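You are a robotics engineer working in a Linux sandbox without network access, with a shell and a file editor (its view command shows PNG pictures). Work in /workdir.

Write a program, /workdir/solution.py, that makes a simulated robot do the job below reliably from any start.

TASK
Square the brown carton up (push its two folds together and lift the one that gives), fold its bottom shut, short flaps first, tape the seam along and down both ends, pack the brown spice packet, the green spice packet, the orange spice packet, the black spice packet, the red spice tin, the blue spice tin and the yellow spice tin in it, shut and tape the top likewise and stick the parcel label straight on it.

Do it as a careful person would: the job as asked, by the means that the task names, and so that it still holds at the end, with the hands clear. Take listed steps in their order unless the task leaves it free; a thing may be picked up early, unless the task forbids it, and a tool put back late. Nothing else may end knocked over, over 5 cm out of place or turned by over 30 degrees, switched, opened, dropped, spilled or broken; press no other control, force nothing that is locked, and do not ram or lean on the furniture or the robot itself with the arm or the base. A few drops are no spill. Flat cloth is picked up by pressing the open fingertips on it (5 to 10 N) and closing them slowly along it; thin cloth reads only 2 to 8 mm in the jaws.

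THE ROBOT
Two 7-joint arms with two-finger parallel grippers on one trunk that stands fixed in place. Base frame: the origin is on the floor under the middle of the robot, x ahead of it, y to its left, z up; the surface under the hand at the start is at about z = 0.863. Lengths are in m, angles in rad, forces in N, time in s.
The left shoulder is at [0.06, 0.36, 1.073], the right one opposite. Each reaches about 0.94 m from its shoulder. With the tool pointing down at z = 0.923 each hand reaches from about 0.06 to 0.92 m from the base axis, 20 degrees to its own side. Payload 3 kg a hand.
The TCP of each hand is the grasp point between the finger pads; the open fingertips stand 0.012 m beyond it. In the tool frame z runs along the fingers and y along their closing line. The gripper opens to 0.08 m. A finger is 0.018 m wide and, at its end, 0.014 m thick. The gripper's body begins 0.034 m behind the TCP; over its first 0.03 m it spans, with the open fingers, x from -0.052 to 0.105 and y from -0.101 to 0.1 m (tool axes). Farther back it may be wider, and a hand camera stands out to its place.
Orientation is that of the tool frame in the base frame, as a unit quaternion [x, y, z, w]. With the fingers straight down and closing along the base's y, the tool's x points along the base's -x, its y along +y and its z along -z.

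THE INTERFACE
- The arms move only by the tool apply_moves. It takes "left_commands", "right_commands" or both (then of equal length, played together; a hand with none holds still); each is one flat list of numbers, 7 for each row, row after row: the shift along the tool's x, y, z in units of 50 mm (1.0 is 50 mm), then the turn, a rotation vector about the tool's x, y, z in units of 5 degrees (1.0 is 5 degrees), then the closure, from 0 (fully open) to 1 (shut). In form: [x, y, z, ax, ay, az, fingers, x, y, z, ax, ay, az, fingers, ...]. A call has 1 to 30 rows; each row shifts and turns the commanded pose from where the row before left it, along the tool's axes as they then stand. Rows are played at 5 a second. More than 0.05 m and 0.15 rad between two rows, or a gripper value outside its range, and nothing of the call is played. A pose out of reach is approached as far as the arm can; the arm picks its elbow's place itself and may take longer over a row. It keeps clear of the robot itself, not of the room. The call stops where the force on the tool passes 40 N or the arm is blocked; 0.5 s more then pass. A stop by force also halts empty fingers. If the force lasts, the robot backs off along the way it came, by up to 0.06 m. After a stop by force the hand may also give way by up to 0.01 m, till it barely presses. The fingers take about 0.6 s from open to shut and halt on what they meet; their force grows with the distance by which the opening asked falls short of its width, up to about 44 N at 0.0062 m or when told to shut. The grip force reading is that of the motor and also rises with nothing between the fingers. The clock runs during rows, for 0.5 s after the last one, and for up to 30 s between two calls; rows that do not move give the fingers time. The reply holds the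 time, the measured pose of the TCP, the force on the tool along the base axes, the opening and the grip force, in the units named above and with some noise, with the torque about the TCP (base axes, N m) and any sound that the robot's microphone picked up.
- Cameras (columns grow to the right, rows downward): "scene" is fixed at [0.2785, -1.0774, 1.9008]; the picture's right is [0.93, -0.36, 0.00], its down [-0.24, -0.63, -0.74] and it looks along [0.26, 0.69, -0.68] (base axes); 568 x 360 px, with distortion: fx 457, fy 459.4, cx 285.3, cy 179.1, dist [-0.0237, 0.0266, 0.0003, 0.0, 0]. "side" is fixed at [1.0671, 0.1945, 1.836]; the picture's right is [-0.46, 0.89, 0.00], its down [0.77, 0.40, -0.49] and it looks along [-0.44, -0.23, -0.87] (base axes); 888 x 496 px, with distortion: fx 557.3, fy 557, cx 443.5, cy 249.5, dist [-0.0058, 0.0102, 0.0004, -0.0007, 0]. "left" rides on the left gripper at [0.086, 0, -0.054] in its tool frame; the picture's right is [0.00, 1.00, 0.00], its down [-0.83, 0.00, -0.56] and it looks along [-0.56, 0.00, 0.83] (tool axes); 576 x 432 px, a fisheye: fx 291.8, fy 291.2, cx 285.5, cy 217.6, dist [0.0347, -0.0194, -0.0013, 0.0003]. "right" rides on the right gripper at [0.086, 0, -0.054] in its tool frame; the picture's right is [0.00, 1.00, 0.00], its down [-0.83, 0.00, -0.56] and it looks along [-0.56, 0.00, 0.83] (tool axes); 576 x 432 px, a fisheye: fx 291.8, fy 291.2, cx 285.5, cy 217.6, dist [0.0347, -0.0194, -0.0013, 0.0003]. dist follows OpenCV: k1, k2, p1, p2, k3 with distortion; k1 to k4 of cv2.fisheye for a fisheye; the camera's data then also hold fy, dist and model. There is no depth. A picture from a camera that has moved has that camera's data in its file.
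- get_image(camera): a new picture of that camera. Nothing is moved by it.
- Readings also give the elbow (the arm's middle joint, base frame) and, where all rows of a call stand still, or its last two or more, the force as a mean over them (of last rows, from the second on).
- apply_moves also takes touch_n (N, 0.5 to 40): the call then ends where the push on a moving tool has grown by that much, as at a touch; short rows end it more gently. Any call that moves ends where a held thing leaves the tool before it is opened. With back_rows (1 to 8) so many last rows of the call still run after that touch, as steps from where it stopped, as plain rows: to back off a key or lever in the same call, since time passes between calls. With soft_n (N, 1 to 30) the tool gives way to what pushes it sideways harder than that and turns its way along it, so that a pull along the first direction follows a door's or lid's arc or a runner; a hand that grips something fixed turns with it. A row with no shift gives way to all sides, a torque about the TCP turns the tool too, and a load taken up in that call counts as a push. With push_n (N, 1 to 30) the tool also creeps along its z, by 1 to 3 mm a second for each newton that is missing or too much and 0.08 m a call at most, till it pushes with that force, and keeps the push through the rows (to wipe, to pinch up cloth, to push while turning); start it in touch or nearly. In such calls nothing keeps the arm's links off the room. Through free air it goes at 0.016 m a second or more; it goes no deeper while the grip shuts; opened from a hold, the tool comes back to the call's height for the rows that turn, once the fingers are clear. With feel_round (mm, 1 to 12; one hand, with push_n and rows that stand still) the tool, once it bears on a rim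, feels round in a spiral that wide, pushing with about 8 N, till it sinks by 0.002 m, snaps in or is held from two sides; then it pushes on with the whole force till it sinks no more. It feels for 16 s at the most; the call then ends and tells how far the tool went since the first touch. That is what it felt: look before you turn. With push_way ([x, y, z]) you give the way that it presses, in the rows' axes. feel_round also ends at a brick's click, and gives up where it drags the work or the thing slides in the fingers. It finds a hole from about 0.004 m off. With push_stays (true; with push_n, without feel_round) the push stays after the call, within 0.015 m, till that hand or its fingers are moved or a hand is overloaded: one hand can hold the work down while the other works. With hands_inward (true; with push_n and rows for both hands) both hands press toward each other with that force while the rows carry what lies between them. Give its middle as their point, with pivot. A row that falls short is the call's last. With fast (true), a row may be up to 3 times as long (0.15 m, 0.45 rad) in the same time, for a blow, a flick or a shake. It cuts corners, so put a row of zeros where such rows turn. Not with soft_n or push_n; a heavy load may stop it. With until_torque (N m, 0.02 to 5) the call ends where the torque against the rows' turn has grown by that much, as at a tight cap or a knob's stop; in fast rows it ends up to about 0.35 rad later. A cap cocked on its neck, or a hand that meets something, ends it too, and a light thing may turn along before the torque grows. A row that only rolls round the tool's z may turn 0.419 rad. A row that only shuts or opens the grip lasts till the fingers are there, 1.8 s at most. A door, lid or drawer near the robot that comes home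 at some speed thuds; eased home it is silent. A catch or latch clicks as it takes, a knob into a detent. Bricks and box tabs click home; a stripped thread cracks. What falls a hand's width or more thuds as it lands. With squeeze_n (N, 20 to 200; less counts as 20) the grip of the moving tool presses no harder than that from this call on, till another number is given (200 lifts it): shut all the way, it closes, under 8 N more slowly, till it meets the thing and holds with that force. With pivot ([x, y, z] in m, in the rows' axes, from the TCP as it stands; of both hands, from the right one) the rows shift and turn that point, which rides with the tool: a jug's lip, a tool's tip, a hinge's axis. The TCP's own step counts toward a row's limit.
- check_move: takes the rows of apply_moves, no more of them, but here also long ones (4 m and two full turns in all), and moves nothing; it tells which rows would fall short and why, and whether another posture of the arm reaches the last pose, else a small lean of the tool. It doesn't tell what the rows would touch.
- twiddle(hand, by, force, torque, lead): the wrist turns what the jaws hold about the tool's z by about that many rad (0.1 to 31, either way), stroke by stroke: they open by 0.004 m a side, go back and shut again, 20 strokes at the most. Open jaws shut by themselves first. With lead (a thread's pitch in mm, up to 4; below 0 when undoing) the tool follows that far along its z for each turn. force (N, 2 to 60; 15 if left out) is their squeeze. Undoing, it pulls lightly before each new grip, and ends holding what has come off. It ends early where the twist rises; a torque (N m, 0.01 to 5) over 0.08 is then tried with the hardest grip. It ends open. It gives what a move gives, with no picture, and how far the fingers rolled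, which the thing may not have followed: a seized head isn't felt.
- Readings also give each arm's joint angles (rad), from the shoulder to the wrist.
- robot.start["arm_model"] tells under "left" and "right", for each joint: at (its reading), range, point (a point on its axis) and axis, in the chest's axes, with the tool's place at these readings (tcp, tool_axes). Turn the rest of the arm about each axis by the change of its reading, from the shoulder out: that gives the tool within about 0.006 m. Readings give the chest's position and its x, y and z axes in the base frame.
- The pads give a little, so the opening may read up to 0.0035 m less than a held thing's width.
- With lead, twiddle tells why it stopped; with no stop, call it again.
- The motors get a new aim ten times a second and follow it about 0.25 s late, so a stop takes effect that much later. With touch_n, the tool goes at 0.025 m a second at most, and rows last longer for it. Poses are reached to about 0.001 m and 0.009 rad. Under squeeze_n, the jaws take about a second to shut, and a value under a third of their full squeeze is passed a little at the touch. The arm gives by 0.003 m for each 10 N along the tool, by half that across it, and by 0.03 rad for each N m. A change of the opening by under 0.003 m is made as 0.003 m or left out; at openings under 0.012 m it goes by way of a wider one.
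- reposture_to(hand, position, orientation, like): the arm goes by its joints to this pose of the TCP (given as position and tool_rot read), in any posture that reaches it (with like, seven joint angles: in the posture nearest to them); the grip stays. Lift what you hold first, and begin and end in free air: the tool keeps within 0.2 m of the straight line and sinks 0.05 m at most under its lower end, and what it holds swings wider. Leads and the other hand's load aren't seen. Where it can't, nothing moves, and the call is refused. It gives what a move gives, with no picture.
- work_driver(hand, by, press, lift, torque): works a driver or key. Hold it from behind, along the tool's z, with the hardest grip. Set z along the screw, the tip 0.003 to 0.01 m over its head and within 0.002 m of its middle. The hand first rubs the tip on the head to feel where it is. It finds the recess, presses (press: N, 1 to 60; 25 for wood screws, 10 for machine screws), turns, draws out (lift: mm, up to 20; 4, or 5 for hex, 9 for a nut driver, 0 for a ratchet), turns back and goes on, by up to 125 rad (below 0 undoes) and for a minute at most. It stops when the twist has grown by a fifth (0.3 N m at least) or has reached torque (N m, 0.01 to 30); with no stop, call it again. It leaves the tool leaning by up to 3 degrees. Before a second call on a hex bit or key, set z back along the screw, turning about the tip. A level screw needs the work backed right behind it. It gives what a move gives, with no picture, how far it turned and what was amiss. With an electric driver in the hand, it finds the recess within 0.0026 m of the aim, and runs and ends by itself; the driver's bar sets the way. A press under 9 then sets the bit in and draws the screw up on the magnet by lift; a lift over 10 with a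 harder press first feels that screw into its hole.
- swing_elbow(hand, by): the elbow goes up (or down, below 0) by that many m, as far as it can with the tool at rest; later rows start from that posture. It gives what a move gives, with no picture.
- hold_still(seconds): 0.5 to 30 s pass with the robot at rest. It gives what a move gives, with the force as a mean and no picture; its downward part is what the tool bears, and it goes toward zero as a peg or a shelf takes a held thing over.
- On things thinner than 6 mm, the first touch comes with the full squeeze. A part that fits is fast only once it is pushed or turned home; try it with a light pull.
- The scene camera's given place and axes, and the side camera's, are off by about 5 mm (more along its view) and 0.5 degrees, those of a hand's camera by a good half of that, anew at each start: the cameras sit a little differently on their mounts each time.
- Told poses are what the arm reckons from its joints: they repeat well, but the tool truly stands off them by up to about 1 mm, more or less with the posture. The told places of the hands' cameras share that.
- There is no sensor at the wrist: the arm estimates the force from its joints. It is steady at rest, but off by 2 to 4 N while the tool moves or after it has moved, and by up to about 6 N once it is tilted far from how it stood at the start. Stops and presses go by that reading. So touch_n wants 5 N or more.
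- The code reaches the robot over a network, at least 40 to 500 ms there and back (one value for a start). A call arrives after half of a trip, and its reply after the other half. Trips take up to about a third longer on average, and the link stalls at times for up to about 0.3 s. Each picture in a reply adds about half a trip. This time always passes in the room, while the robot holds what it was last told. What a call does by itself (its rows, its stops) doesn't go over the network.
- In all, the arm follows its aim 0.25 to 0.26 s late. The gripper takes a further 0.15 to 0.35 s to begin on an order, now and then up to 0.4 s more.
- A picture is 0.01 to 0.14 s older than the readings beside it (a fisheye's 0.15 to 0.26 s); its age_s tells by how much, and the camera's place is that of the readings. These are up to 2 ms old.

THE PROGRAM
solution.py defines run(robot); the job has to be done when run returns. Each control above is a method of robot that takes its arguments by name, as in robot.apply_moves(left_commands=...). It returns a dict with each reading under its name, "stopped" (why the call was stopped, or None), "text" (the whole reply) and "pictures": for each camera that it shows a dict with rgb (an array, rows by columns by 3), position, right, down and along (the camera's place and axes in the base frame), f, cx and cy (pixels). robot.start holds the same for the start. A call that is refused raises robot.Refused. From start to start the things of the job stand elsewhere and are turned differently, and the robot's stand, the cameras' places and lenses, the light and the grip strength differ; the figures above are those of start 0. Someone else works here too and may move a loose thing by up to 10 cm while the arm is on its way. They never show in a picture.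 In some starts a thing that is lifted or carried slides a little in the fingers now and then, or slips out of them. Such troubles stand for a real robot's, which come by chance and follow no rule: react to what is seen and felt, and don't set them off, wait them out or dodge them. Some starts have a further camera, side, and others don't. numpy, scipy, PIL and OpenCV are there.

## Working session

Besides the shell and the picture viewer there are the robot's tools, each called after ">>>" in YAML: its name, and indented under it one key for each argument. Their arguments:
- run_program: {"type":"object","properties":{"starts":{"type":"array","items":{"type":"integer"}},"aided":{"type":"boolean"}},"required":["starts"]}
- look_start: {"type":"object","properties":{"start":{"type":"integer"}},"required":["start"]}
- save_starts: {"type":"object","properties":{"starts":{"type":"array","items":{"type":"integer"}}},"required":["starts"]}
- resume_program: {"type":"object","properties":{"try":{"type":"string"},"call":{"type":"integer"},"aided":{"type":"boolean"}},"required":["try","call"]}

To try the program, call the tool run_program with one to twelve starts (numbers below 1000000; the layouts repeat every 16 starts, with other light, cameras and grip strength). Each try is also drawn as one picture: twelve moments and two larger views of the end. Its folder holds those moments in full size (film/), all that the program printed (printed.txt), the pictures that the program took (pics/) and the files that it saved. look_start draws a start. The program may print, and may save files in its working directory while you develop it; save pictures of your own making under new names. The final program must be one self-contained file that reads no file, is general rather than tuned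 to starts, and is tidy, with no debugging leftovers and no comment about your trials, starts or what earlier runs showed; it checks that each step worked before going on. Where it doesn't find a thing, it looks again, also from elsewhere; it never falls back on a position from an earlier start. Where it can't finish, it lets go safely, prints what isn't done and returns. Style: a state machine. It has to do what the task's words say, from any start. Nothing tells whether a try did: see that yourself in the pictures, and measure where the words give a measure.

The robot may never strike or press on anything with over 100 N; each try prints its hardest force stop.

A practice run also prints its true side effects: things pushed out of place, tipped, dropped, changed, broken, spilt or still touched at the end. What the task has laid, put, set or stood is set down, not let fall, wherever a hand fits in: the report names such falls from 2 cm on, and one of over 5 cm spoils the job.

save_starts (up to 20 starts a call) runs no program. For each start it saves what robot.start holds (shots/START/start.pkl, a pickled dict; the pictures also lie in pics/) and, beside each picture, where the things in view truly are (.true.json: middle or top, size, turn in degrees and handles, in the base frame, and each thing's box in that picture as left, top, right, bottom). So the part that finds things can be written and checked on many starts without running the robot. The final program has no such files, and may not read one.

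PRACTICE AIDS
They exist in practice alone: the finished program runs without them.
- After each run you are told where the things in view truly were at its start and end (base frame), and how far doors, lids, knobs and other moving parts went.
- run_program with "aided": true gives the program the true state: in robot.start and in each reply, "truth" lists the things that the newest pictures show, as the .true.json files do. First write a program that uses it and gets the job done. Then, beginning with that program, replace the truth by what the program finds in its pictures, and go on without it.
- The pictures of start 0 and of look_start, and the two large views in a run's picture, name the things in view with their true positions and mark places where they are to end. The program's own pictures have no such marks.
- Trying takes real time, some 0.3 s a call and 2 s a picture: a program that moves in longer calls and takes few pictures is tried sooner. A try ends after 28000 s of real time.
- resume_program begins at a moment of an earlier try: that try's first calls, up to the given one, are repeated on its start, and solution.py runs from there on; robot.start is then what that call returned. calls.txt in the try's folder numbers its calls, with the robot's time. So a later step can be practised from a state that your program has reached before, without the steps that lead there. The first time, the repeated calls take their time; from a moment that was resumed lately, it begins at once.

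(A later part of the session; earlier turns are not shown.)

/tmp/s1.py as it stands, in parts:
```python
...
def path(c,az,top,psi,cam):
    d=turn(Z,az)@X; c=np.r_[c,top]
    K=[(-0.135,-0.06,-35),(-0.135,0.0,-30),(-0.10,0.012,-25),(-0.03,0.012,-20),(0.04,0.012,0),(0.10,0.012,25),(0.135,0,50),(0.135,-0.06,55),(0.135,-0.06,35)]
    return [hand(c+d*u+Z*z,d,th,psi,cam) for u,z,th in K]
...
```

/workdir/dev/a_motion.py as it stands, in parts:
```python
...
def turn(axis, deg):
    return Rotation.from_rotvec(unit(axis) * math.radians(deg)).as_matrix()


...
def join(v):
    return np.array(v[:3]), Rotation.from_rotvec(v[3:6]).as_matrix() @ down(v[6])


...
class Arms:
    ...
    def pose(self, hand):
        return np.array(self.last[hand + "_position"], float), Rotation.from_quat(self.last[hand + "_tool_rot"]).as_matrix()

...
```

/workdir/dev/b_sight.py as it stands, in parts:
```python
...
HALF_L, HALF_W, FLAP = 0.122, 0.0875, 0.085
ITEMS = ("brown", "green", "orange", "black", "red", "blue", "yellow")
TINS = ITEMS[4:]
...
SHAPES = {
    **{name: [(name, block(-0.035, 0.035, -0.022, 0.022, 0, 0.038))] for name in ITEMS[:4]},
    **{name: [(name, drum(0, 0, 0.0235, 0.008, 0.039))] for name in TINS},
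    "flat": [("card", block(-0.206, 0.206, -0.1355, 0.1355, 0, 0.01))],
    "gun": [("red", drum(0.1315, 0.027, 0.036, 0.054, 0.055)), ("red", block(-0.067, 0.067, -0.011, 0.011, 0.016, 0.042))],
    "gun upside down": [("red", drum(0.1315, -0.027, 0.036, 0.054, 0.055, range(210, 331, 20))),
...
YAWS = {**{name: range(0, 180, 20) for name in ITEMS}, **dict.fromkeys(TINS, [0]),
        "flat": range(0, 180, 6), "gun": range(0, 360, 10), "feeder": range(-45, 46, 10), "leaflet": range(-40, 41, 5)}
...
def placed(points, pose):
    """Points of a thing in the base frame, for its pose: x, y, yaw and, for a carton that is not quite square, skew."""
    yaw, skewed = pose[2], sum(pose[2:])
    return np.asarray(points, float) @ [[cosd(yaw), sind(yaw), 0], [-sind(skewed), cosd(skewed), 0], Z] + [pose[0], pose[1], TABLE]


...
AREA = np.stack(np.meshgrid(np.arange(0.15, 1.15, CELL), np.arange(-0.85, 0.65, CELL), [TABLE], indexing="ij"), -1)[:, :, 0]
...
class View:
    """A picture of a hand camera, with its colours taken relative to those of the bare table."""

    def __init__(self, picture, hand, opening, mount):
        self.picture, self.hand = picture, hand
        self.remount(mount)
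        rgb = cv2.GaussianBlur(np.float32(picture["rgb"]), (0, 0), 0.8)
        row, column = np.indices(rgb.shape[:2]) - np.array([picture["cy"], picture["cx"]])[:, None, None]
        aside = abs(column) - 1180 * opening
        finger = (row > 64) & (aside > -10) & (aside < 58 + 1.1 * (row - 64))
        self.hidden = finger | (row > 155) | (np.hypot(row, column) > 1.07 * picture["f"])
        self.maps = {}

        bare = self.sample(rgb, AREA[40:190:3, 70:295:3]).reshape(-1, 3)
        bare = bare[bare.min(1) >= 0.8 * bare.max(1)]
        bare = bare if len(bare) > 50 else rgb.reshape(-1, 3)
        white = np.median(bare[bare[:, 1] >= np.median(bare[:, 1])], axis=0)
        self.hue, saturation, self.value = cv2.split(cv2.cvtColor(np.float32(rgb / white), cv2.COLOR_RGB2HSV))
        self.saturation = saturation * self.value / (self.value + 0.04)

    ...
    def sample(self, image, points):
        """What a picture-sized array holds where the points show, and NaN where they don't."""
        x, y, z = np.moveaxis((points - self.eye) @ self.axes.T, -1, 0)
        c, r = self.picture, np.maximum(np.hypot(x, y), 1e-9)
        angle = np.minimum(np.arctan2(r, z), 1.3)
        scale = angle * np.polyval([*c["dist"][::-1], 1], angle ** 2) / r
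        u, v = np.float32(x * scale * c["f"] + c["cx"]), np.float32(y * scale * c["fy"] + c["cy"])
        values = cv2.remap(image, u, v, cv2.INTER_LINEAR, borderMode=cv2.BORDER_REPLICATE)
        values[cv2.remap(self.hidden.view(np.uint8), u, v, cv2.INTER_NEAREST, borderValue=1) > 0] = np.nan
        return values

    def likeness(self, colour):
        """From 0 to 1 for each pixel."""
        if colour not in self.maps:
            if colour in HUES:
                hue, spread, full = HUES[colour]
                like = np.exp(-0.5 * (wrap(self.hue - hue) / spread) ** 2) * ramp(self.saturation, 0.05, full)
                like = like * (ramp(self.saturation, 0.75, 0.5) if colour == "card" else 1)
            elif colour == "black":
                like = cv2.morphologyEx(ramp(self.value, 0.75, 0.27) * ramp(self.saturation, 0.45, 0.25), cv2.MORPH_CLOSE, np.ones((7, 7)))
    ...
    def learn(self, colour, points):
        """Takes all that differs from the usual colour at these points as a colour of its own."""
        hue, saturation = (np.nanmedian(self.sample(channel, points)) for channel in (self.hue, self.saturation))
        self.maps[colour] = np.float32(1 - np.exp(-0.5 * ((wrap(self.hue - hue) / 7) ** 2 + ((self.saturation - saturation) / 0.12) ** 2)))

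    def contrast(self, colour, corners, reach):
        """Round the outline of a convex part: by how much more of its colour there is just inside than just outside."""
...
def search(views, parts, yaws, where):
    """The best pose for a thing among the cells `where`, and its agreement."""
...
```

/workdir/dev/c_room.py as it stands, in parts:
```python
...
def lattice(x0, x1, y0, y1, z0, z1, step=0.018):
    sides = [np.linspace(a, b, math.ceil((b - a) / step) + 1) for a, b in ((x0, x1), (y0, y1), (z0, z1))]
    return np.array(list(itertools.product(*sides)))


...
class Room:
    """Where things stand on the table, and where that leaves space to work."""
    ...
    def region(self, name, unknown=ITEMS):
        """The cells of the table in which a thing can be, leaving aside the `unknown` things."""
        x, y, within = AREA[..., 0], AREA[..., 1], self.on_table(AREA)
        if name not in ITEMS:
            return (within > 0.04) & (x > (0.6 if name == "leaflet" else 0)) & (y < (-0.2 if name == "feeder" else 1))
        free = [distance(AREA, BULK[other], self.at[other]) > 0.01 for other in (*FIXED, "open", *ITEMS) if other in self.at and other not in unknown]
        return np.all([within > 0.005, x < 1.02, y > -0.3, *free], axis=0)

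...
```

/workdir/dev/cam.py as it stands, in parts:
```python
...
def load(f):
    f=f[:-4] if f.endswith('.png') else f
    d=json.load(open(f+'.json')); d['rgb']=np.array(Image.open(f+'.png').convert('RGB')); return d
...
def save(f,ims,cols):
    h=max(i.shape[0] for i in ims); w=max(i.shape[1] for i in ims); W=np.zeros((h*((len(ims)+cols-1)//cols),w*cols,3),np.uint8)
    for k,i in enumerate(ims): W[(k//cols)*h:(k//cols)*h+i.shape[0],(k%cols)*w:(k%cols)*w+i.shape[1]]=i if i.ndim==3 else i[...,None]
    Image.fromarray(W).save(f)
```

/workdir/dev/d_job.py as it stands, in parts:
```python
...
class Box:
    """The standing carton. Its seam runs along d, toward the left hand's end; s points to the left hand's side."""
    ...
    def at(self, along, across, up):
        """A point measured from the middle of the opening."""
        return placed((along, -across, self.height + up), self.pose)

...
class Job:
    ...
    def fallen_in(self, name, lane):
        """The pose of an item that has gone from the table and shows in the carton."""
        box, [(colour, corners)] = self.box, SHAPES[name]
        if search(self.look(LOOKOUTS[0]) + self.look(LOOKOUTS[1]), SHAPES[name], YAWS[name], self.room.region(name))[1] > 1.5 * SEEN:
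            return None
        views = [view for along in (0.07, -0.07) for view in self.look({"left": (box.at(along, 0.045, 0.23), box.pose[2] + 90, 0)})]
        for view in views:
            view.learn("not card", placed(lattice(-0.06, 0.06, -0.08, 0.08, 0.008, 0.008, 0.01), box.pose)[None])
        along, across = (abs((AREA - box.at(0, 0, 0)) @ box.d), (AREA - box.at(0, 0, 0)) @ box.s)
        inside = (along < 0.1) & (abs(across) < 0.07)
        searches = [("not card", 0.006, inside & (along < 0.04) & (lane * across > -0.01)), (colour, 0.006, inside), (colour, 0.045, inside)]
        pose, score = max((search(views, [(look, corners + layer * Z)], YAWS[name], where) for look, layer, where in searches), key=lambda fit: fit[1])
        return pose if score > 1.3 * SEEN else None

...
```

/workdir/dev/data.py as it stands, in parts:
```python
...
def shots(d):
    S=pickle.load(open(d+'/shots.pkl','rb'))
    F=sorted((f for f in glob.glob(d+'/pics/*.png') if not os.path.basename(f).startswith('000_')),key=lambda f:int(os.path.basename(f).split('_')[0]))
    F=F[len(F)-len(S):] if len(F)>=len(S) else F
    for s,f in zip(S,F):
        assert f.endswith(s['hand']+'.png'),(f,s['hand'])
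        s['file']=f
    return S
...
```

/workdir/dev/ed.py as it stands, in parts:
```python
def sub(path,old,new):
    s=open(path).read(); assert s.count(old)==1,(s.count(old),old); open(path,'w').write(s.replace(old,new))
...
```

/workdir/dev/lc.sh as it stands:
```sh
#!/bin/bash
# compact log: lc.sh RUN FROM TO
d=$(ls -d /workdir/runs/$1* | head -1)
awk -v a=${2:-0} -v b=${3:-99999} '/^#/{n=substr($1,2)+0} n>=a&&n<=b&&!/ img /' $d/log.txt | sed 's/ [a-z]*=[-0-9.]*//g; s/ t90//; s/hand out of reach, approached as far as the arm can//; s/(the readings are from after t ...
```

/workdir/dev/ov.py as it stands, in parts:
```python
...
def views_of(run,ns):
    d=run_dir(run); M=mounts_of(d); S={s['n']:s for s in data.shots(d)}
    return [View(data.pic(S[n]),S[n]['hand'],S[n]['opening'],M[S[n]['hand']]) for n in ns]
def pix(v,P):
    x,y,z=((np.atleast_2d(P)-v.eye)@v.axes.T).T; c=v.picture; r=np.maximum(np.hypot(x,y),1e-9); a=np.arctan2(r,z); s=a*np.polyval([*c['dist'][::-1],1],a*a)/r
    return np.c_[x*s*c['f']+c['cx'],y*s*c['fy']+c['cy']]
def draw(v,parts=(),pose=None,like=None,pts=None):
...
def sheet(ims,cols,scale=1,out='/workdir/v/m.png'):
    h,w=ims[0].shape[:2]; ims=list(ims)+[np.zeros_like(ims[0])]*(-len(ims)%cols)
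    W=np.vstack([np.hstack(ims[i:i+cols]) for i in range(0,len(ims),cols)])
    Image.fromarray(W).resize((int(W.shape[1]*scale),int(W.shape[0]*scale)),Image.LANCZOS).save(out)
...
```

```bash
cd /workdir && W=170 dev/lc.sh 095_start56 108 147; echo; W=190 dev/lc.sh 095_start57 337 362; echo; grep -n -B8 '!! pack' runs/095_start61/log.txt | cut -c1-220
```

```text
.. gun moved (-1,1,-0) score 0.86
#109 t282 R(0.626,-0.425,0.949) F(-0.6,0.7,1.3) o0.0496 
#110 t283 R(0.626,-0.427,0.948) F(0.8,0.6,0.2) o0.0496 
.. gun moved (0,1,0) score 0.85
#112 t287 R(0.625,-0.427,0.887) F(-1.6,0.6,1.0) o0.0496 
#113 t290 R(0.644,-0.424,0.887) F(-8.7,0.8,0.4) o0.0275 
#114 t292 R(0.644,-0.424,0.888) F(-7.6,2.4,2.5) o0.0221 
#115 t294 R(0.645,-0.425,0.987) F(-0.7,-0.7,-5.2) o0.0221 
#116 t301 R(0.738,0.009,1.158) F(1.3,-0.5,8.8) o0.0222 heard: thud
#117 t302 R(0.737,0.010,1.158) F(2.0,-2.7,14.5) o0.0222 
#118 t308 R(0.714,0.012,1.218) F(4.4,-0.7,-3.0) o0.0221 
#119 t315 R(0.708,0.012,1.193) F(4.6,-0.6,-2.2) o0.0221 
#120 t317 R(0.713,0.012,1.218) F(3.1,-1.0,-3.5) o0.0222 
#121 t324 R(0.704,0.012,1.183) F(4.8,-1.2,-2.4) o0.0222 
#122 t327 R(0.712,0.012,1.218) F(1.4,-0.2,-3.5) o0.0226 
#123 t330 R(0.617,0.019,1.231) F(0.6,-0.1,-1.2) o0.0219 
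#124 t331 R(0.617,0.019,1.229) F(0.4,0.4,-1.3) o0.0219 
#125 t332 R(0.617,0.018,1.229) F(0.4,0.4,0.0) o0.0219 
#126 t334 R(0.617,0.018,1.227) F(1.3,0.3,0.1) o0.0219 
#127 t335 R(0.617,0.018,1.226) F(1.3,0.2,0.4) o0.0219 
#128 t337 R(0.617,0.019,1.225) F(2.0,-0.5,0.5) o0.0219 
#129 t338 R(0.618,0.018,1.223) F(2.2,0.0,2.0) o0.0219 
#130 t339 R(0.618,0.018,1.223) F(1.7,0.1,1.9) o0.0219 
#131 t341 R(0.618,0.019,1.221) F(2.4,0.0,1.4) o0.0219 
#132 t342 R(0.618,0.018,1.220) F(3.2,0.6,2.5) o0.0219 
#133 t343 R(0.618,0.018,1.220) F(3.4,0.1,2.2) o0.0219 
#134 t345 R(0.619,0.018,1.218) F(2.9,-0.3,2.4) o0.0219 
#135 t346 R(0.618,0.018,1.218) F(3.6,-0.6,2.8) o0.0219 
!! tape: the roller does not bear on the carton
#137 t348 R(0.618,0.019,1.297) F(0.5,-0.7,-2.0) o0.0219 
#138 reposture_to t350 R(0.617,0.017,1.297) F(0.4,-0.5,-1.5) o0.0219 J(-0.60,0.06,1.04,1.83,1.47,0.93,0.96) 
#139 t354 R(0.474,-0.246,1.213) F(0.1,0.0,0.3) o0.0221 
#140 t360 R(0.643,-0.425,0.950) F(-1.4,0.9,1.7) o0.0219 
#141 t361 R(0.640,-0.424,0.947) F(0.8,-0.6,0.2) o0.0219 
#142 t364 R(0.640,-0.425,0.898) F(-1.5,0.0,4.0) o0.0219 STOP:stopped in row 4 (right hand): the force on the tool changed by as much as was asked; the commanded pose now 
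#143 t369 R(0.637,-0.424,1.186) F(-0.6,-0.3,-1.1) o0.0398 
#144 t371 L(0.456,0.023,1.097) F(-0.5,-0.1,1.5) o0.0550 
#145 t374 R(0.628,-0.425,1.224) F(-0.7,0.8,-1.1) o0.0549 
#146 t375 L(0.456,0.024,1.142) F(-0.7,0.9,-1.1) o0.0549 
#147 t376 R(0.628,-0.425,1.225) F(-0.6,1.4,-1.6) o0.0549 
== tape (bottom, try 1) @147

#337 t740 L(0.531,-0.034,1.113) F(-0.4,-0.3,-1.5) o0.0403 
== pack (top, try 0) @337
#338 t746 L(0.372,0.256,0.975) F(0.2,-0.9,-0.2) o0.0663 
.. red moved (2,-0,16) score 0.56
#340 t748 L(0.374,0.257,0.934) F(0.8,-1.8,-0.6) o0.0663 
#341 t750 L(0.374,0.257,0.894) F(0.7,-0.6,0.5) o0.0663 
.. red moved (1,-3,33) score 0.61
#343 t752 L(0.374,0.257,0.894) F(0.9,-0.8,0.4) o0.0476 
#344 t754 L(0.373,0.257,0.973) F(-1.0,0.4,-2.0) o0.0476 
.. box shift -3 score 0.61 err 
#346 t758 L(0.649,0.117,1.113) F(0.2,-0.9,-1.5) o0.0476 
#347 t761 L(0.501,-0.080,1.112) F(-0.8,-1.1,-2.5) o0.0476 
#348 swing_elbow t762 L(0.501,-0.080,1.112) F(0.2,-0.5,-1.4) o0.0476 left : row 1
#349 t763 L(0.501,-0.080,1.112) F(0.9,-0.6,-2.1) o0.0476 
#350 t764 L(0.501,-0.079,1.032) F(0.1,-1.1,-1.2) o0.0476 
#351 t770 L(0.500,-0.079,0.903) F(-0.2,0.1,-0.8) o0.0476 
#352 t771 L(0.519,-0.092,0.903) F(-1.0,-0.4,-2.6) o0.0476 
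#353 t774 L(0.516,-0.091,0.933) F(-0.8,-0.3,-1.7) o0.0588 
#354 t776 L(0.491,-0.071,0.933) F(0.2,-1.6,-1.3) o0.0000 left : row 6 (row 6: joint 1 at its end (1 is at the shoulder); short by 0.006 m and 0.035 rad)
#355 t777 L(0.493,-0.071,0.919) F(-0.9,-1.1,1.0) o0.0000 left : row 2 (row 2: joint 1 at its end (1 is at the shoulder); short by 0.014 m and 0.0 rad)
!! pack: a pose was out of reach
#357 t779 L(0.496,-0.070,0.930) F(-0.2,-1.7,-1.7) o0.0151 left : row 5 (row 5: joint 1 at its end (1 is at the shoulder); short by 0.01 m and 0.0 rad)
#358 t781 R(0.530,-0.224,1.348) F(-1.2,-1.2,0.2) o0.0798 
#359 t783 L(0.498,-0.068,1.028) F(-0.1,-0.9,-1.0) o0.0151 left : row 4 (row 4: joint 1 at its end (1 is at the shoulder); short by 0.009 m and 0.0 rad)
#360 t784 R(0.530,-0.224,1.349) F(0.2,-0.8,-0.4) o0.0798 
== pack (top, try 1) @360
#361 t788 L(0.464,0.239,1.253) F(-0.1,-0.8,-0.8) o0.0801 R(0.466,-0.280,1.253) F(0.1,-0.6,0.3) o0.0798 

367-#301 img right 
368-.. box shift -0 score 0.58 err 
369-#302  t689 L(0.6404,0.1292,1.1131) F(0.4,-1.2,-1.3) o0.0432   
370-#303  t691 L(0.5385,-0.0352,1.1126) F(0.4,-1.7,-0.9) o0.0432   
371-#304 swing_elbow t692 L(0.5388,-0.0348,1.1125) F(0.5,-2.0,-0.9) o0.0432   left hand out of reach, approached as far as the arm can: row 1
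372-#305  t693 L(0.5377,-0.0363,1.1133) F(1.1,-2.3,-1.3) o0.0432   
373-#306  t695 L(0.5371,-0.0362,1.0331) F(1.2,-1.7,-0.9) o0.0432   
374-#307  t699 L(0.5378,-0.0348,0.9406) F(0.6,-0.4,-1.1) o0.0432   left hand out of reach, approached as far as the arm can: row 7 (row 7: joint 1, 7 at its end (1 is at the shoulder); short by 0.008 m and 0.0 rad)
375:!! pack: a pose was out of reach
```

```bash
cd /workdir && python3 - <<'E'
import json
for run,a,b in (('095_start57',186,360),('095_start61',255,310)):
    print(run)
    last=None
    for l in open(f'runs/{run}/readings.txt'):
        r=json.loads(l)
        if a<=r['n']<=b:
            J=r['left_joint angles']
            if last is None or abs(J[0]-last[0])>0.15 or abs(J[2]-last[2])>0.15:
                print(r['n'],[round(x,2) for x in r['left_position']],[round(x,2) for x in J],[round(x,2) for x in r['left_elbow']]); last=J
E
ls runs/095_start56/pics | grep scene
```

```text
095_start57
186 [0.43, 0.04, 1.08] [0.28, -0.18, 0.36, 2.23, 0.27, 1.1, -1.72] [0.07, 0.33, 1.4]
187 [0.53, 0.21, 1.31] [0.02, -0.23, 0.11, 1.75, 0.41, 1.57, -1.43] [0.07, 0.35, 1.4]
190 [0.47, 0.24, 1.25] [-0.09, -0.22, 0.29, 1.8, 0.12, 1.85, 0.2] [0.07, 0.34, 1.4]
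194 [0.52, 0.39, 0.97] [-0.25, -0.13, 0.18, 2.49, 0.03, 0.78, -0.08] [0.1, 0.35, 1.4]
202 [0.65, 0.12, 1.11] [0.1, 0.27, 0.32, 1.61, -0.09, 1.27, 1.36] [0.22, 0.32, 1.36]
203 [0.56, 0.0, 1.11] [0.25, 0.2, 0.4, 1.71, -0.08, 1.24, 1.6] [0.19, 0.29, 1.37]
209 [0.47, 0.24, 1.25] [0.06, -0.22, 0.16, 1.8, 0.1, 1.85, 0.23] [0.07, 0.35, 1.4]
215 [0.45, -0.03, 1.12] [0.38, 0.03, 0.52, 1.93, -0.37, 1.3, -1.21] [0.12, 0.29, 1.39]
219 [0.53, 0.21, 1.31] [-0.01, -0.23, 0.14, 1.76, 0.41, 1.56, -1.44] [0.07, 0.35, 1.4]
222 [0.47, 0.24, 1.25] [-0.13, -0.23, 0.33, 1.8, 0.13, 1.85, 0.2] [0.07, 0.33, 1.4]
226 [0.71, 0.2, 1.24] [0.27, 0.38, -0.03, 1.12, 0.01, 1.6, 0.24] [0.25, 0.31, 1.33]
227 [0.63, 0.08, 0.96] [0.04, 0.48, 0.33, 1.75, 0.39, 1.12, -2.06] [0.27, 0.32, 1.32]
236 [0.68, 0.18, 1.11] [0.1, 0.07, 0.16, 2.02, 0.42, 0.63, -0.82] [0.16, 0.34, 1.38]
249 [0.65, 0.12, 1.11] [0.35, 0.26, 0.04, 1.62, -0.01, 1.26, 1.31] [0.21, 0.3, 1.36]
250 [0.54, -0.03, 1.11] [0.54, 0.19, 0.16, 1.72, -0.04, 1.23, 1.64] [0.17, 0.28, 1.37]
270 [0.3, 0.2, 0.97] [0.65, -0.73, -0.08, 2.99, -0.06, 0.88, -0.13] [-0.05, 0.46, 1.36]
273 [0.3, 0.2, 0.89] [1.11, -0.52, -0.72, 3.03, -0.62, 0.61, 0.2] [0.06, 0.48, 1.38]
278 [0.65, 0.12, 1.12] [1.17, 0.41, -0.94, 1.59, 0.34, 1.31, 1.1] [0.19, 0.23, 1.34]
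279 [0.54, -0.04, 1.11] [1.5, 0.3, -0.91, 1.7, 0.24, 1.26, 1.46] [0.14, 0.22, 1.36]
280 [0.54, -0.04, 1.11] [1.19, 0.22, -0.55, 1.71, 0.12, 1.24, 1.53] [0.15, 0.25, 1.36]
299 [0.35, 0.34, 0.97] [0.3, -0.74, -0.29, 2.98, -0.24, 0.9, 1.82] [-0.08, 0.43, 1.36]
302 [0.35, 0.34, 0.89] [0.6, -0.53, -0.72, 3.04, -0.62, 0.61, 2.07] [0.0, 0.47, 1.38]
305 [0.35, 0.34, 0.97] [0.47, -0.79, -0.47, 2.98, -0.41, 0.93, 1.96] [-0.08, 0.47, 1.35]
307 [0.66, 0.12, 1.11] [0.81, 0.31, -0.49, 1.59, 0.14, 1.28, 1.23] [0.2, 0.27, 1.35]
308 [0.54, -0.04, 1.11] [1.01, 0.22, -0.35, 1.69, 0.07, 1.24, 1.57] [0.16, 0.25, 1.36]
321 [0.69, 0.37, 0.97] [0.47, 0.41, -0.55, 1.83, 0.26, 0.97, -0.79] [0.25, 0.31, 1.33]
329 [0.65, 0.12, 1.11] [1.04, 0.32, -0.75, 1.64, 0.23, 1.28, 1.17] [0.19, 0.25, 1.35]
330 [0.54, -0.04, 1.11] [1.25, 0.28, -0.62, 1.66, 0.17, 1.26, 1.51] [0.15, 0.23, 1.36]
338 [0.37, 0.26, 0.98] [1.22, -0.87, -0.96, 2.82, -0.8, 1.08, -0.16] [0.05, 0.58, 1.31]
341 [0.37, 0.26, 0.89] [1.33, -0.64, -1.22, 2.87, -0.95, 0.77, -0.12] [0.1, 0.54, 1.34]
344 [0.37, 0.26, 0.97] [1.22, -0.86, -0.96, 2.82, -0.8, 1.07, -0.16] [0.05, 0.58, 1.32]
346 [0.65, 0.12, 1.11] [2.48, -0.75, -1.7, 1.59, -0.75, 1.47, -1.38] [0.29, 0.43, 1.3]
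347 [0.5, -0.08, 1.11] [2.82, -0.69, -1.7, 1.66, -0.69, 1.43, -1.0] [0.28, 0.35, 1.31]
095_start61
255 [0.54, -0.03, 0.9] [0.96, 0.43, -0.29, 1.96, 0.17, 0.78, 1.49] [0.2, 0.21, 1.33]
271 [0.54, 0.33, 0.98] [0.79, -0.09, -0.72, 2.42, -0.09, 0.79, -0.25] [0.12, 0.38, 1.39]
279 [0.65, 0.12, 1.11] [0.98, 0.32, -0.69, 1.62, 0.22, 1.28, 1.16] [0.19, 0.26, 1.35]
280 [0.53, -0.03, 1.11] [1.25, 0.22, -0.62, 1.72, 0.14, 1.25, 1.51] [0.15, 0.25, 1.37]
294 [0.43, 0.34, 0.97] [1.16, -0.87, -1.13, 2.7, -0.88, 1.11, -0.85] [0.04, 0.59, 1.3]
297 [0.43, 0.34, 0.89] [1.31, -0.72, -1.42, 2.73, -1.03, 0.86, -0.8] [0.09, 0.57, 1.32]
300 [0.43, 0.34, 0.97] [1.16, -0.86, -1.13, 2.69, -0.88, 1.11, -0.86] [0.04, 0.59, 1.3]
302 [0.64, 0.13, 1.11] [2.59, -0.39, -2.05, 1.67, -0.36, 1.3, 1.54] [0.23, 0.38, 1.35]
303 [0.54, -0.04, 1.11] [2.85, -0.41, -1.99, 1.69, -0.39, 1.3, 1.87] [0.23, 0.33, 1.35]
309 [0.43, 0.34, 1.11] [1.56, -1.45, -0.93, 2.42, -0.99, 1.87, -0.17] [0.12, 0.67, 1.16]
310 [0.43, 0.34, 0.92] [1.41, -1.44, -1.39, 2.68, -1.35, 1.52, -0.61] [0.09, 0.68, 1.13]
000_scene.json
000_scene.png
169_scene.json
169_scene.png
321_scene.json
321_scene.png
349_scene.json
349_scene.png
376_scene.json
376_scene.png
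471_scene.json
471_scene.png
501_scene.json
501_scene.png
525_scene.json
525_scene.png
550_scene.json
550_scene.png
```

```bash
cd /workdir && python3 - <<'E'
from PIL import Image
import glob
a=Image.open('runs/095_start56/pics/169_scene.png'); print(a.size)
a.crop((120,40,420,260)).resize((1200,880),Image.LANCZOS).save('v/m.png')
E
grep -E '^#(10[0-9]|11[0-8]) ' runs/095_start56/log.txt | cut -c1-260 | head -30; python3 - <<'E'
import json
for l in open('/workdir/runs/095_start56/readings.txt'):
    r=json.loads(l)
    if 114<=r['n']<=119 or 164<=r['n']<=170: print(r['n'],[round(x,3) for x in r['right_position']],[round(x,2) for x in r['right_joint angles']],[round(x,2) for x in r['right_elbow']],r['right_torque'],r['right_grip_force'], r['left_ft_force'])
E
```

```text
(568, 360)
#100  t262 R(0.4673,-0.2802,1.2540) F(-0.3,2.1,-0.1) o0.0795   
#101 img right 
#102  t265 R(0.6626,-0.4001,1.2311) F(-0.4,0.0,0.1) o0.0795   
#103 img right 
#104  t270 L(0.4704,0.0235,1.1643) F(-0.1,-0.2,-0.6) o0.0766   
#105  t273 L(0.4704,0.0222,1.0663) F(-0.1,0.5,9.0) o0.0397   
#106  t275 L(0.4704,0.0221,1.0660) F(-2.1,0.9,13.9) o0.0397   
#107  t279 R(0.6271,-0.4265,1.0388) F(-0.4,0.1,0.6) o0.0496   
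#108 img right 
#109  t282 R(0.6269,-0.4254,0.9493) F(-0.6,0.7,1.3) o0.0496   
#110  t283 R(0.6263,-0.4274,0.9482) F(0.8,0.6,0.2) o0.0496   
#111 img right 
#112  t287 R(0.6256,-0.4278,0.8878) F(-1.6,0.6,1.0) o0.0496   
#113  t290 R(0.6442,-0.4249,0.8878) F(-8.7,0.8,0.4) o0.0275   
#114  t292 R(0.6440,-0.4241,0.8885) F(-7.6,2.4,2.5) o0.0221   
#115  t294 R(0.6457,-0.4251,0.9878) F(-0.7,-0.7,-5.2) o0.0221   
#116  t301 R(0.7381,0.0097,1.1580) F(1.3,-0.5,8.8) o0.0222   heard: thud
#117  t302 R(0.7371,0.0108,1.1582) F(2.0,-2.7,14.5) o0.0222   
#118  t308 R(0.7145,0.0122,1.2186) F(4.4,-0.7,-3.0) o0.0221   
114 [0.644, -0.424, 0.888] [-0.34, 0.33, 0.22, 2.24, -0.07, 0.35, -0.16] [0.23, -0.4, 1.35] [0.2, -0.88, -0.5] 39.2 [1.2, 0.0, 13.0]
115 [0.646, -0.425, 0.988] [-0.38, 0.14, 0.26, 2.2, 0.02, 0.6, -0.23] [0.18, -0.39, 1.38] [0.12, -0.01, 0.05] 39.4 [-0.1, 0.8, 13.7]
116 [0.738, 0.01, 1.158] [0.04, 0.54, 0.35, 1.46, 1.34, 1.06, 1.34] [0.29, -0.32, 1.31] [-0.51, 0.31, -0.05] 38.7 [0.4, 0.5, 13.3]
117 [0.737, 0.011, 1.158] [0.04, 0.54, 0.35, 1.46, 1.33, 1.07, 1.33] [0.29, -0.32, 1.3] [-0.44, 0.74, 0.05] 38.8 [0.8, 1.0, 13.4]
118 [0.715, 0.012, 1.219] [0.03, 0.41, 0.36, 1.51, 1.33, 1.06, 1.38] [0.26, -0.33, 1.33] [-0.49, -0.88, -0.17] 38.8 [-0.5, 1.0, 13.9]
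119 [0.709, 0.012, 1.193] [0.02, 0.41, 0.37, 1.56, 1.35, 1.05, 1.32] [0.26, -0.33, 1.33] [-0.42, -0.79, -0.03] 39.4 [-0.7, 0.7, 13.8]
164 [0.663, -0.401, 1.231] [0.1, 0.21, -0.2, 1.38, 0.04, 1.62, -0.09] [0.2, -0.36, 1.37] [0.08, -0.3, -0.15] 0.0 [-0.2, 1.2, 0.3]
166 [0.688, -0.112, 1.188] [0.15, 0.49, 0.14, 1.11, 0.35, 1.66, -1.82] [0.28, -0.32, 1.31] [-0.1, -0.01, -0.13] 0.1 [0.3, 0.8, 0.5]
169 [0.688, -0.112, 1.188] [0.15, 0.49, 0.14, 1.11, 0.35, 1.66, -1.82] [0.28, -0.32, 1.31] [-0.09, -0.24, -0.36] 0.1 [-1.3, 0.2, -0.3]
170 [0.688, -0.112, 1.188] [0.15, 0.49, 0.14, 1.11, 0.35, 1.66, -1.82] [0.28, -0.32, 1.31] [-0.14, -0.06, -0.27] 0.2 [1.0, -0.9, 12.3]
```

View /workdir/v/m.png

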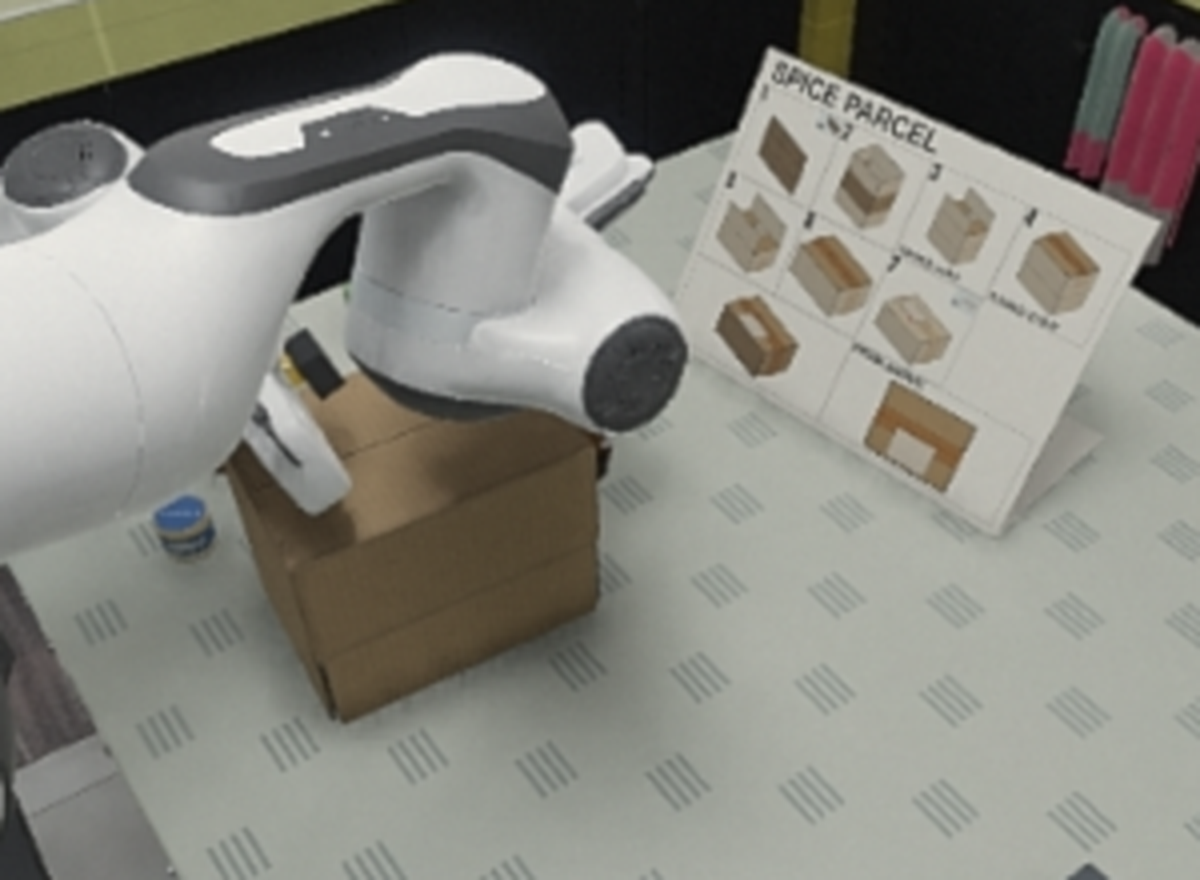

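```bash
cd /workdir && cat dev/lib.py dev/ed.py dev/data.py | head -60; cat > v/t20.py <<'E'
exec(open('/workdir/dev/ov.py').read())
import re,sys
# all fallen_in episodes in unaided/aided whole runs
for d in sorted(glob.glob('/workdir/runs/09[0-9]_*')+glob.glob('/workdir/runs/08[1-9]_*')):
    if not os.path.exists(d+'/states.pkl'): continue
    S=pickle.load(open(d+'/states.pkl','rb')); sh=data.shots(d)
    for i,s in enumerate(S):
        j=s['job']
        if s['state']=='pack' and j['attempt'] and len(j['packed'])<7 and ITEMS[len(j['packed'])] in j.get('lifted',()):
            end=S[i+1]['n'] if i+1<len(S) else 9999
            ns=[(x['n'],x['hand'][0]) for x in sh if s['n']<x['n']<=end and x['hand']!='scene'][:7]
            print(os.path.basename(d),s['n'],ITEMS[len(j['packed'])],j['attempt'],''.join(h for _,h in ns),[n for n,_ in ns][:6], 'next', S[i+1]['job']['attempt'] if i+1<len(S) else None)
E
python3 v/t20.py
```

```text
import glob,sys
sys.path.insert(0,'/workdir/dev')
exec(''.join(open(f).read() for f in sorted(glob.glob('/workdir/dev/[a-y]_*.py'))))
def sub(path,old,new):
    s=open(path).read(); assert s.count(old)==1,(s.count(old),old); open(path,'w').write(s.replace(old,new))
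def between(path,a,b,new):
    s=open(path).read(); assert s.count(a)==1,(s.count(a),a); i=s.index(a); j=s.index(b,i) if b else len(s); open(path,'w').write(s[:i]+new+s[j:])
J='/workdir/dev/d_job.py'; C='/workdir/dev/c_room.py'; A='/workdir/dev/a_motion.py'; B='/workdir/dev/b_sight.py'; ZD='/workdir/dev/z_dev.py'
import pickle,glob,os,numpy as np
from PIL import Image
def shots(d):
    S=pickle.load(open(d+'/shots.pkl','rb'))
    F=sorted((f for f in glob.glob(d+'/pics/*.png') if not os.path.basename(f).startswith('000_')),key=lambda f:int(os.path.basename(f).split('_')[0]))
    F=F[len(F)-len(S):] if len(F)>=len(S) else F
    for s,f in zip(S,F):
        assert f.endswith(s['hand']+'.png'),(f,s['hand'])
        s['file']=f
    return S
def pic(s): return dict(s['pic'],rgb=np.array(Image.open(s['file']).convert('RGB')))
RUNS=[os.path.dirname(f) for f in sorted(glob.glob('/workdir/runs/04[346]_*/shots.pkl'))]
def truth(S,tags=('near','far','yawed','gun','label')):
    T={}
    for s in S:
        if s['tag'] not in tags: break
        for t in s['truth'] or []:
            if 'centre' in t:
                k=T.setdefault(t['name'],[])
                if not any(np.linalg.norm(np.subtract(t['centre'],u['centre']))<0.004 for u in k): k.append(t)
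    return T
081_start27 234 orange 1 lrlrlll [236, 237, 239, 240, 242, 244] next 0
081_start27 278 black 1 lrlrlll [280, 281, 283, 284, 286, 288] next 0
081_start27 316 red 1 lrlrlll [318, 319, 321, 322, 324, 326] next 0
081_start27 361 blue 1 lrlrlrl [363, 364, 367, 368, 370, 371] next 0
081_start27 417 yellow 1 lrlrlrl [419, 420, 422, 423, 425, 426] next 2
081_start27 442 yellow 2 lrlrlrl [444, 445, 447, 448, 450, 451] next 3
081_start27 466 yellow 3 lrlrlrl [468, 469, 471, 472, 474, 475] next 4
081_start27 496 yellow 4 lrlrlll [498, 499, 501, 502, 504, 506] next 0
084_start18 195 green 1 lrlrlrl [197, 198, 200, 201, 203, 204] next 0
085_start24 335 black 1 lrlrlrl [337, 338, 341, 342, 344, 345] next 0
085_start24 432 yellow 1 lrlrlrl [434, 435, 437, 438, 440, 441] next 0
085_start26 221 green 1 lrlrlrl [223, 224, 226, 227, 229, 230] next 0
085_start29 263 black 1 lrlrlrl [265, 266, 268, 269, 271, 272] next 2
085_start29 287 black 2 lrlrlrl [289, 290, 292, 293, 295, 296] next 3
085_start29 311 black 3 lrlrlrl [313, 314, 316, 317, 319, 320] next 4
085_start29 335 black 4 lrlrlrl [337, 338, 340, 341, 343, 344] next 5
085_start29 358 black 5 lrlrlrl [360, 361, 364, 365, 367, 368] next 6
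085_start29 382 black 6 lrlrlrl [384, 385, 388, 389, 391, 392] next 0
085_start29 488 yellow 1 lrlrlrl [490, 491, 493, 494, 496, 497] next 2
085_start29 529 yellow 2 lrlrlrl [531, 532, 534, 535, 538, 539] next 3
085_start29 571 yellow 3 lrlrlrl [573, 574, 576, 577, 579, 580] next 4
085_start29 598 yellow 4 lrlrlrl [600, 601, 603, 604, 606, 607] next 5
085_start29 639 yellow 5 lrlrlrl [641, 642, 645, 646, 648, 649] next 6
085_start29 681 yellow 6 lrlrlrl [683, 684, 687, 688, 690, 691] next 7
085_start29 710 yellow 7 lrlrlrl [712, 713, 715, 716, 718, 719] next None
085_start31 269 black 1 lrlrlrl [271, 272, 274, 275, 277, 278] next 0
090_start17 198 brown 1 lrlrlrl [200, 201, 203, 204, 206, 207] next 0
090_start25 319 red 1 lrlrlrl [321, 322, 325, 326, 328, 329] next 0
090_start27 179 brown 1 lrlrlrl [181, 182, 184, 185, 187, 188] next 0
090_start27 309 red 1 lrlrlrl [311, 312, 315, 316, 318, 319] next 0
090_start29 317 blue 1 lrlrlrl [319, 320, 323, 324, 326, 327] next 0
094_start50 295 orange 1 lrlrlll [297, 298, 300, 301, 303, 305] next 0
094_start50 403 blue 1 lrlrlll [405, 406, 408, 409, 411, 413] next 2
094_start50 436 blue 2 lrlrlll [438, 439, 441, 442, 444, 446] next 3
094_start50 468 blue 3 lrlrlll [470, 471, 473, 474, 476, 478] next 4
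094_start50 500 blue 4 lrlrlll [502, 503, 506, 507, 509, 511] next 5
094_start50 534 blue 5 lrlrlll [536, 537, 539, 540, 542, 544] next 6
094_start50 566 blue 6 lrlrlll [568, 569, 571, 572, 574, 576] next 7
094_start50 598 blue 7 lrlrlll [600, 601, 603, 604, 606, 608] next None
094_start51 230 brown 1 lrlrlrl [232, 233, 235, 236, 238, 239] next 2
094_start51 251 brown 2 lrlrlrl [253, 254, 256, 257, 259, 260] next 3
094_start51 271 brown 3 lrlrlrl [273, 274, 277, 278, 280, 281] next 0
094_start51 381 black 1 lrlrlrl [383, 384, 386, 387, 389, 390] next 0
094_start51 481 yellow 1 lrlrlrl [483, 484, 486, 487, 489, 490] next 0
094_start52 345 blue 1 lrlrlrl [347, 348, 350, 351, 353, 354] next 0
094_start52 399 yellow 1 lrlrlrl [401, 402, 404, 405, 407, 408] next 0
095_start56 280 green 1 lrlrlrl [282, 283, 285, 286, 288, 289] next 2
095_start56 307 green 2 lrlrlrl [309, 310, 312, 313, 315, 316] next 3
095_start56 333 green 3 lrlrlrl [335, 336, 338, 339, 341, 342] next 0
095_start56 424 black 1 lrlrlrl [426, 427, 429, 430, 432, 433] next 2
095_start56 453 black 2 lrlrlll [455, 456, 458, 459, 461, 463] next 3
095_start56 477 black 3 lrlrlll [479, 480, 483, 484, 486, 488] next 4
095_start56 502 black 4 lrlrlll [504, 505, 507, 508, 511, 513] next 0
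095_start57 208 brown 1 lrlrlll [210, 211, 213, 214, 216, 218] next 0
095_start57 360 blue 1 lrlrlrl [362, 363, 366, 367, 369, 370] next 0
095_start61 316 black 1 lrlrlrl [318, 319, 322, 323, 325, 326] next 0
095_start63 370 blue 1 lrlrlll [372, 373, 376, 377, 379, 381] next 2
095_start63 399 blue 2 lrlrlll [401, 402, 404, 405, 408, 410] next 0
```

```bash
cd /workdir && python3 - <<'E'
exec(open('dev/ed.py').read())
sub(B,'''        self.picture, self.hand = picture, hand
''','''        self.picture, self.hand, self.screen = picture, hand, screen
''')
sub(B,'''    """A picture of a hand camera, with its colours taken relative to those of the bare table."""

    def __init__(self, picture, hand, opening, mount):''','''    """A picture of a hand camera, with its colours taken relative to those of the bare table.

    `screen` is the pose of the open carton, if what lies behind that is to count as out of sight."""

    def __init__(self, picture, hand, opening, mount, screen=None):''')
sub(B,'''        values[cv2.remap(self.hidden.view(np.uint8), u, v, cv2.INTER_NEAREST, borderValue=1) > 0] = np.nan
        return values
''','''        values[cv2.remap(self.hidden.view(np.uint8), u, v, cv2.INTER_NEAREST, borderValue=1) > 0] = np.nan
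        if self.screen is not None:
            values[self.screened(points)] = np.nan
        return values

    def screened(self, points):
        """Whether the lines of sight to these points pass through the open carton."""
        eye, ends = ((p - placed((0, 0, 0), self.screen)) @ turn(Z, self.screen[2]) for p in (self.eye, points))
        low, high = ((np.array(corner) - eye) / (ends - eye) for corner in ((-HALF_L, -HALF_W, -1), (HALF_L, HALF_W, 0.185)))
        return np.minimum(low, high).max(-1) < np.minimum(np.maximum(low, high).min(-1), 1)
''')
E
cat > v/t21.py <<'E'
exec(open('/workdir/dev/ov.py').read())
import re,sys
for d in sorted(glob.glob('/workdir/runs/09[0-9]_*')+glob.glob('/workdir/runs/08[1-9]_*')):
    if not os.path.exists(d+'/states.pkl'): continue
    S=pickle.load(open(d+'/states.pkl','rb')); sh=data.shots(d); run=os.path.basename(d)
    for i,s in enumerate(S):
        j=s['job']
        if s['state']=='pack' and 0<j['attempt']<5 and len(j['packed'])<7 and ITEMS[len(j['packed'])] in j.get('lifted',()):
            if run=='085_start29' and j['attempt']>1: continue
            name=ITEMS[len(j['packed'])]; lane=-1 if name in TINS else 1
            end=S[i+1]['n'] if i+1<len(S) else 9999
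            q=[x for x in sh if s['n']<x['n']<=end and x['hand']!='scene'][:6]
            V=views_of(run,[x['n'] for x in q]); room=Room(); room.at=s['at']; room.corner=s['corner']; box=Box(*s['box'])
            a=search(V[:4],SHAPES[name],YAWS[name],room.region(name))
            for v in V[:4]: v.screen=box.pose; v.plans={}
            b=search(V[:4],SHAPES[name],YAWS[name],room.region(name))
            o=''
            if q[5]['hand']=='left':
                views=V[4:]; [(colour, corners)]=SHAPES[name]
                for view in views: view.learn("not card", placed(lattice(-0.06, 0.06, -0.08, 0.08, 0.008, 0.008, 0.01), box.pose)[None])
                along, across = (abs((AREA - box.at(0, 0, 0)) @ box.d), (AREA - box.at(0, 0, 0)) @ box.s)
                inside = (along < 0.1) & (abs(across) < 0.07)
                searches = [("not card", 0.006, inside & (along < 0.04) & (lane * across > -0.01)), (colour, 0.006, inside), (colour, 0.045, inside)]
                for look, layer, where in searches:
                    p,sc=search(views, [(look, corners + layer * Z)], YAWS[name], where); r=p[:2]-box.pose[:2]
                    o+=' %.2f(%.0f,%.0f)'%(sc,r@box.d[:2]*1e3,r@box.s[:2]*1e3)
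            print(run[2:].replace('start',''),s['n'],name,'%.2f'%a[1],'%.2f'%b[1],np.round(b[0][:2],2),o,flush=True)
E
timeout 570 python3 v/t21.py
```

```text
Traceback (most recent call last):
  File "/workdir/v/t21.py", line 13, in <module>
    V=views_of(run,[x['n'] for x in q]); room=Room(); room.at=s['at']; room.corner=s['corner']; box=Box(*s['box'])
                                                                                   ~^^^^^^^^^^
KeyError: 'corner'
```

```bash
cd /workdir && sed -i "s/room.corner=s\['corner'\]/room.corner=s.get('corner') or (s['edges'][0]+0.01,s['edges'][1]-0.03,2)/" v/t21.py && timeout 575 python3 v/t21.py
```

```text
1_27 234 orange 0.06 0.07 [ 0.63 -0.29]  0.50(-4,39) 0.09(40,29) 0.09(95,-16)
1_27 278 black 0.08 0.09 [0.49 0.29]  0.36(-34,52) 0.18(-43,36) 0.16(-22,48)
1_27 316 red 0.00 0.00 [0.68 0.51]  0.54(8,-20) 0.19(6,-18) 0.12(-5,-5)
1_27 361 blue 0.36 0.36 [0.49 0.34] 
1_27 417 yellow 0.47 0.47 [0.6  0.39] 
1_27 442 yellow 0.48 0.48 [0.6  0.39] 
1_27 466 yellow 0.47 0.47 [0.6  0.33] 
1_27 496 yellow 0.01 0.00 [ 0.63 -0.04]  0.44(1,-19) 0.15(-1,-21) 0.11(-2,-17)
4_18 195 green 0.43 0.43 [0.53 0.38] 
5_24 335 black 0.47 0.47 [0.73 0.32] 
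5_24 432 yellow 0.41 0.41 [0.56 0.35] 
5_26 221 green 0.46 0.46 [0.66 0.38] 
5_29 263 black 0.38 0.38 [0.61 0.46] 
5_29 488 yellow 0.50 0.50 [0.47 0.4 ] 
5_31 269 black 0.24 0.33 [0.49 0.18] 
0_17 198 brown 0.40 0.40 [0.83 0.28] 
0_25 319 red 0.42 0.42 [0.38 0.26] 
0_27 179 brown 0.42 0.42 [0.72 0.43] 
0_27 309 red 0.25 0.36 [0.55 0.25] 
0_29 317 blue 0.42 0.42 [0.37 0.38] 
4_50 295 orange 0.20 0.41 [0.62 0.03]  0.00(2,73) 0.07(-25,33) 0.09(95,-14)
4_50 403 blue 0.02 0.02 [ 0.27 -0.12]  0.00(15,-33) 0.00(21,6) 0.00(4,-9)
4_50 436 blue 0.03 0.03 [ 0.27 -0.12]  0.00(-14,26) 0.00(-19,33) 0.00(10,9)
4_50 468 blue 0.03 0.03 [ 0.27 -0.12]  0.00(-14,26) 0.00(89,59) 0.00(65,52)
4_50 500 blue 0.02 0.02 [ 0.27 -0.12]  0.00(1,-35) 0.00(14,30) 0.00(65,53)
4_51 230 brown 0.22 0.26 [0.41 0.21] 
4_51 251 brown 0.22 0.25 [0.41 0.21] 
4_51 271 brown 0.21 0.25 [0.41 0.21] 
4_51 381 black 0.26 0.39 [0.66 0.17] 
4_51 481 yellow 0.47 0.47 [0.67 0.36] 
4_52 345 blue 0.43 0.43 [0.34 0.11] 
4_52 399 yellow 0.36 0.36 [0.49 0.34] 
5_56 280 green 0.29 0.56 [0.62 0.13] 
5_56 307 green 0.28 0.54 [0.6  0.12] 
5_56 333 green 0.28 0.54 [0.6  0.14] 
5_56 424 black 0.39 0.49 [0.7  0.21] 
5_56 453 black 0.11 0.32 [0.6  0.04]  0.00(47,43) 0.17(2,-48) 0.17(13,-34)
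5_56 477 black 0.11 0.03 [ 0.46 -0.12]  0.00(46,42) 0.16(9,-49) 0.15(21,-34)
5_56 502 black 0.10 0.11 [0.58 0.03]  0.39(46,42) 0.17(9,-48) 0.16(21,-34)
5_57 208 brown 0.21 0.42 [0.6  0.05]  0.02(14,13) 0.03(-87,-63) 0.02(-86,-55)
5_57 360 blue 0.31 0.31 [0.63 0.41] 
5_61 316 black 0.51 0.51 [0.43 0.33] 
5_63 370 blue 0.15 0.31 [0.65 0.11]  0.00(-12,23) 0.00(-16,18) 0.00(-20,32)
5_63 399 blue 0.18 0.36 [0.66 0.12]  0.00(-12,25) 0.00(-17,20) 0.00(-18,34)
```

```bash
cd /workdir && cat > v/t22.py <<'E'
exec(open('/workdir/dev/ov.py').read())
V=views_of('095_start56',[479,480,483,484,493,495,497]); pose=np.array([0.587,0.040,140.6]); ims=[]
for v in V:
    v.screen=np.array([0.520,-0.048,141.8])
    c=v.contrast('black',placed(SHAPES['black'][0][1],pose),0.005); print(v.hand,len(c),c.mean() if len(c) else 0)
for k in (0,2,6):
    v=V[k]; u=pix(v,placed((0,0,0.02),pose))[0].astype(int); H,W=v.value.shape
    for like in (None,'black'):
        im=draw(v,SHAPES['black'],pose,like)[::-1,::-1]; im=np.pad(im,((60,60),(60,60),(0,0)))[u[1]:u[1]+120,u[0]:u[0]+120][::-1,::-1]; ims.append(im)
sheet(ims[0::2]+ims[1::2],3,3)
E
python3 v/t22.py
```

```text
left 61 0.06331145
right 0 0
left 46 0.050207637
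right 0 0
left 61 0.06307107
left 46 0.047677435
left 63 0.07448529
```

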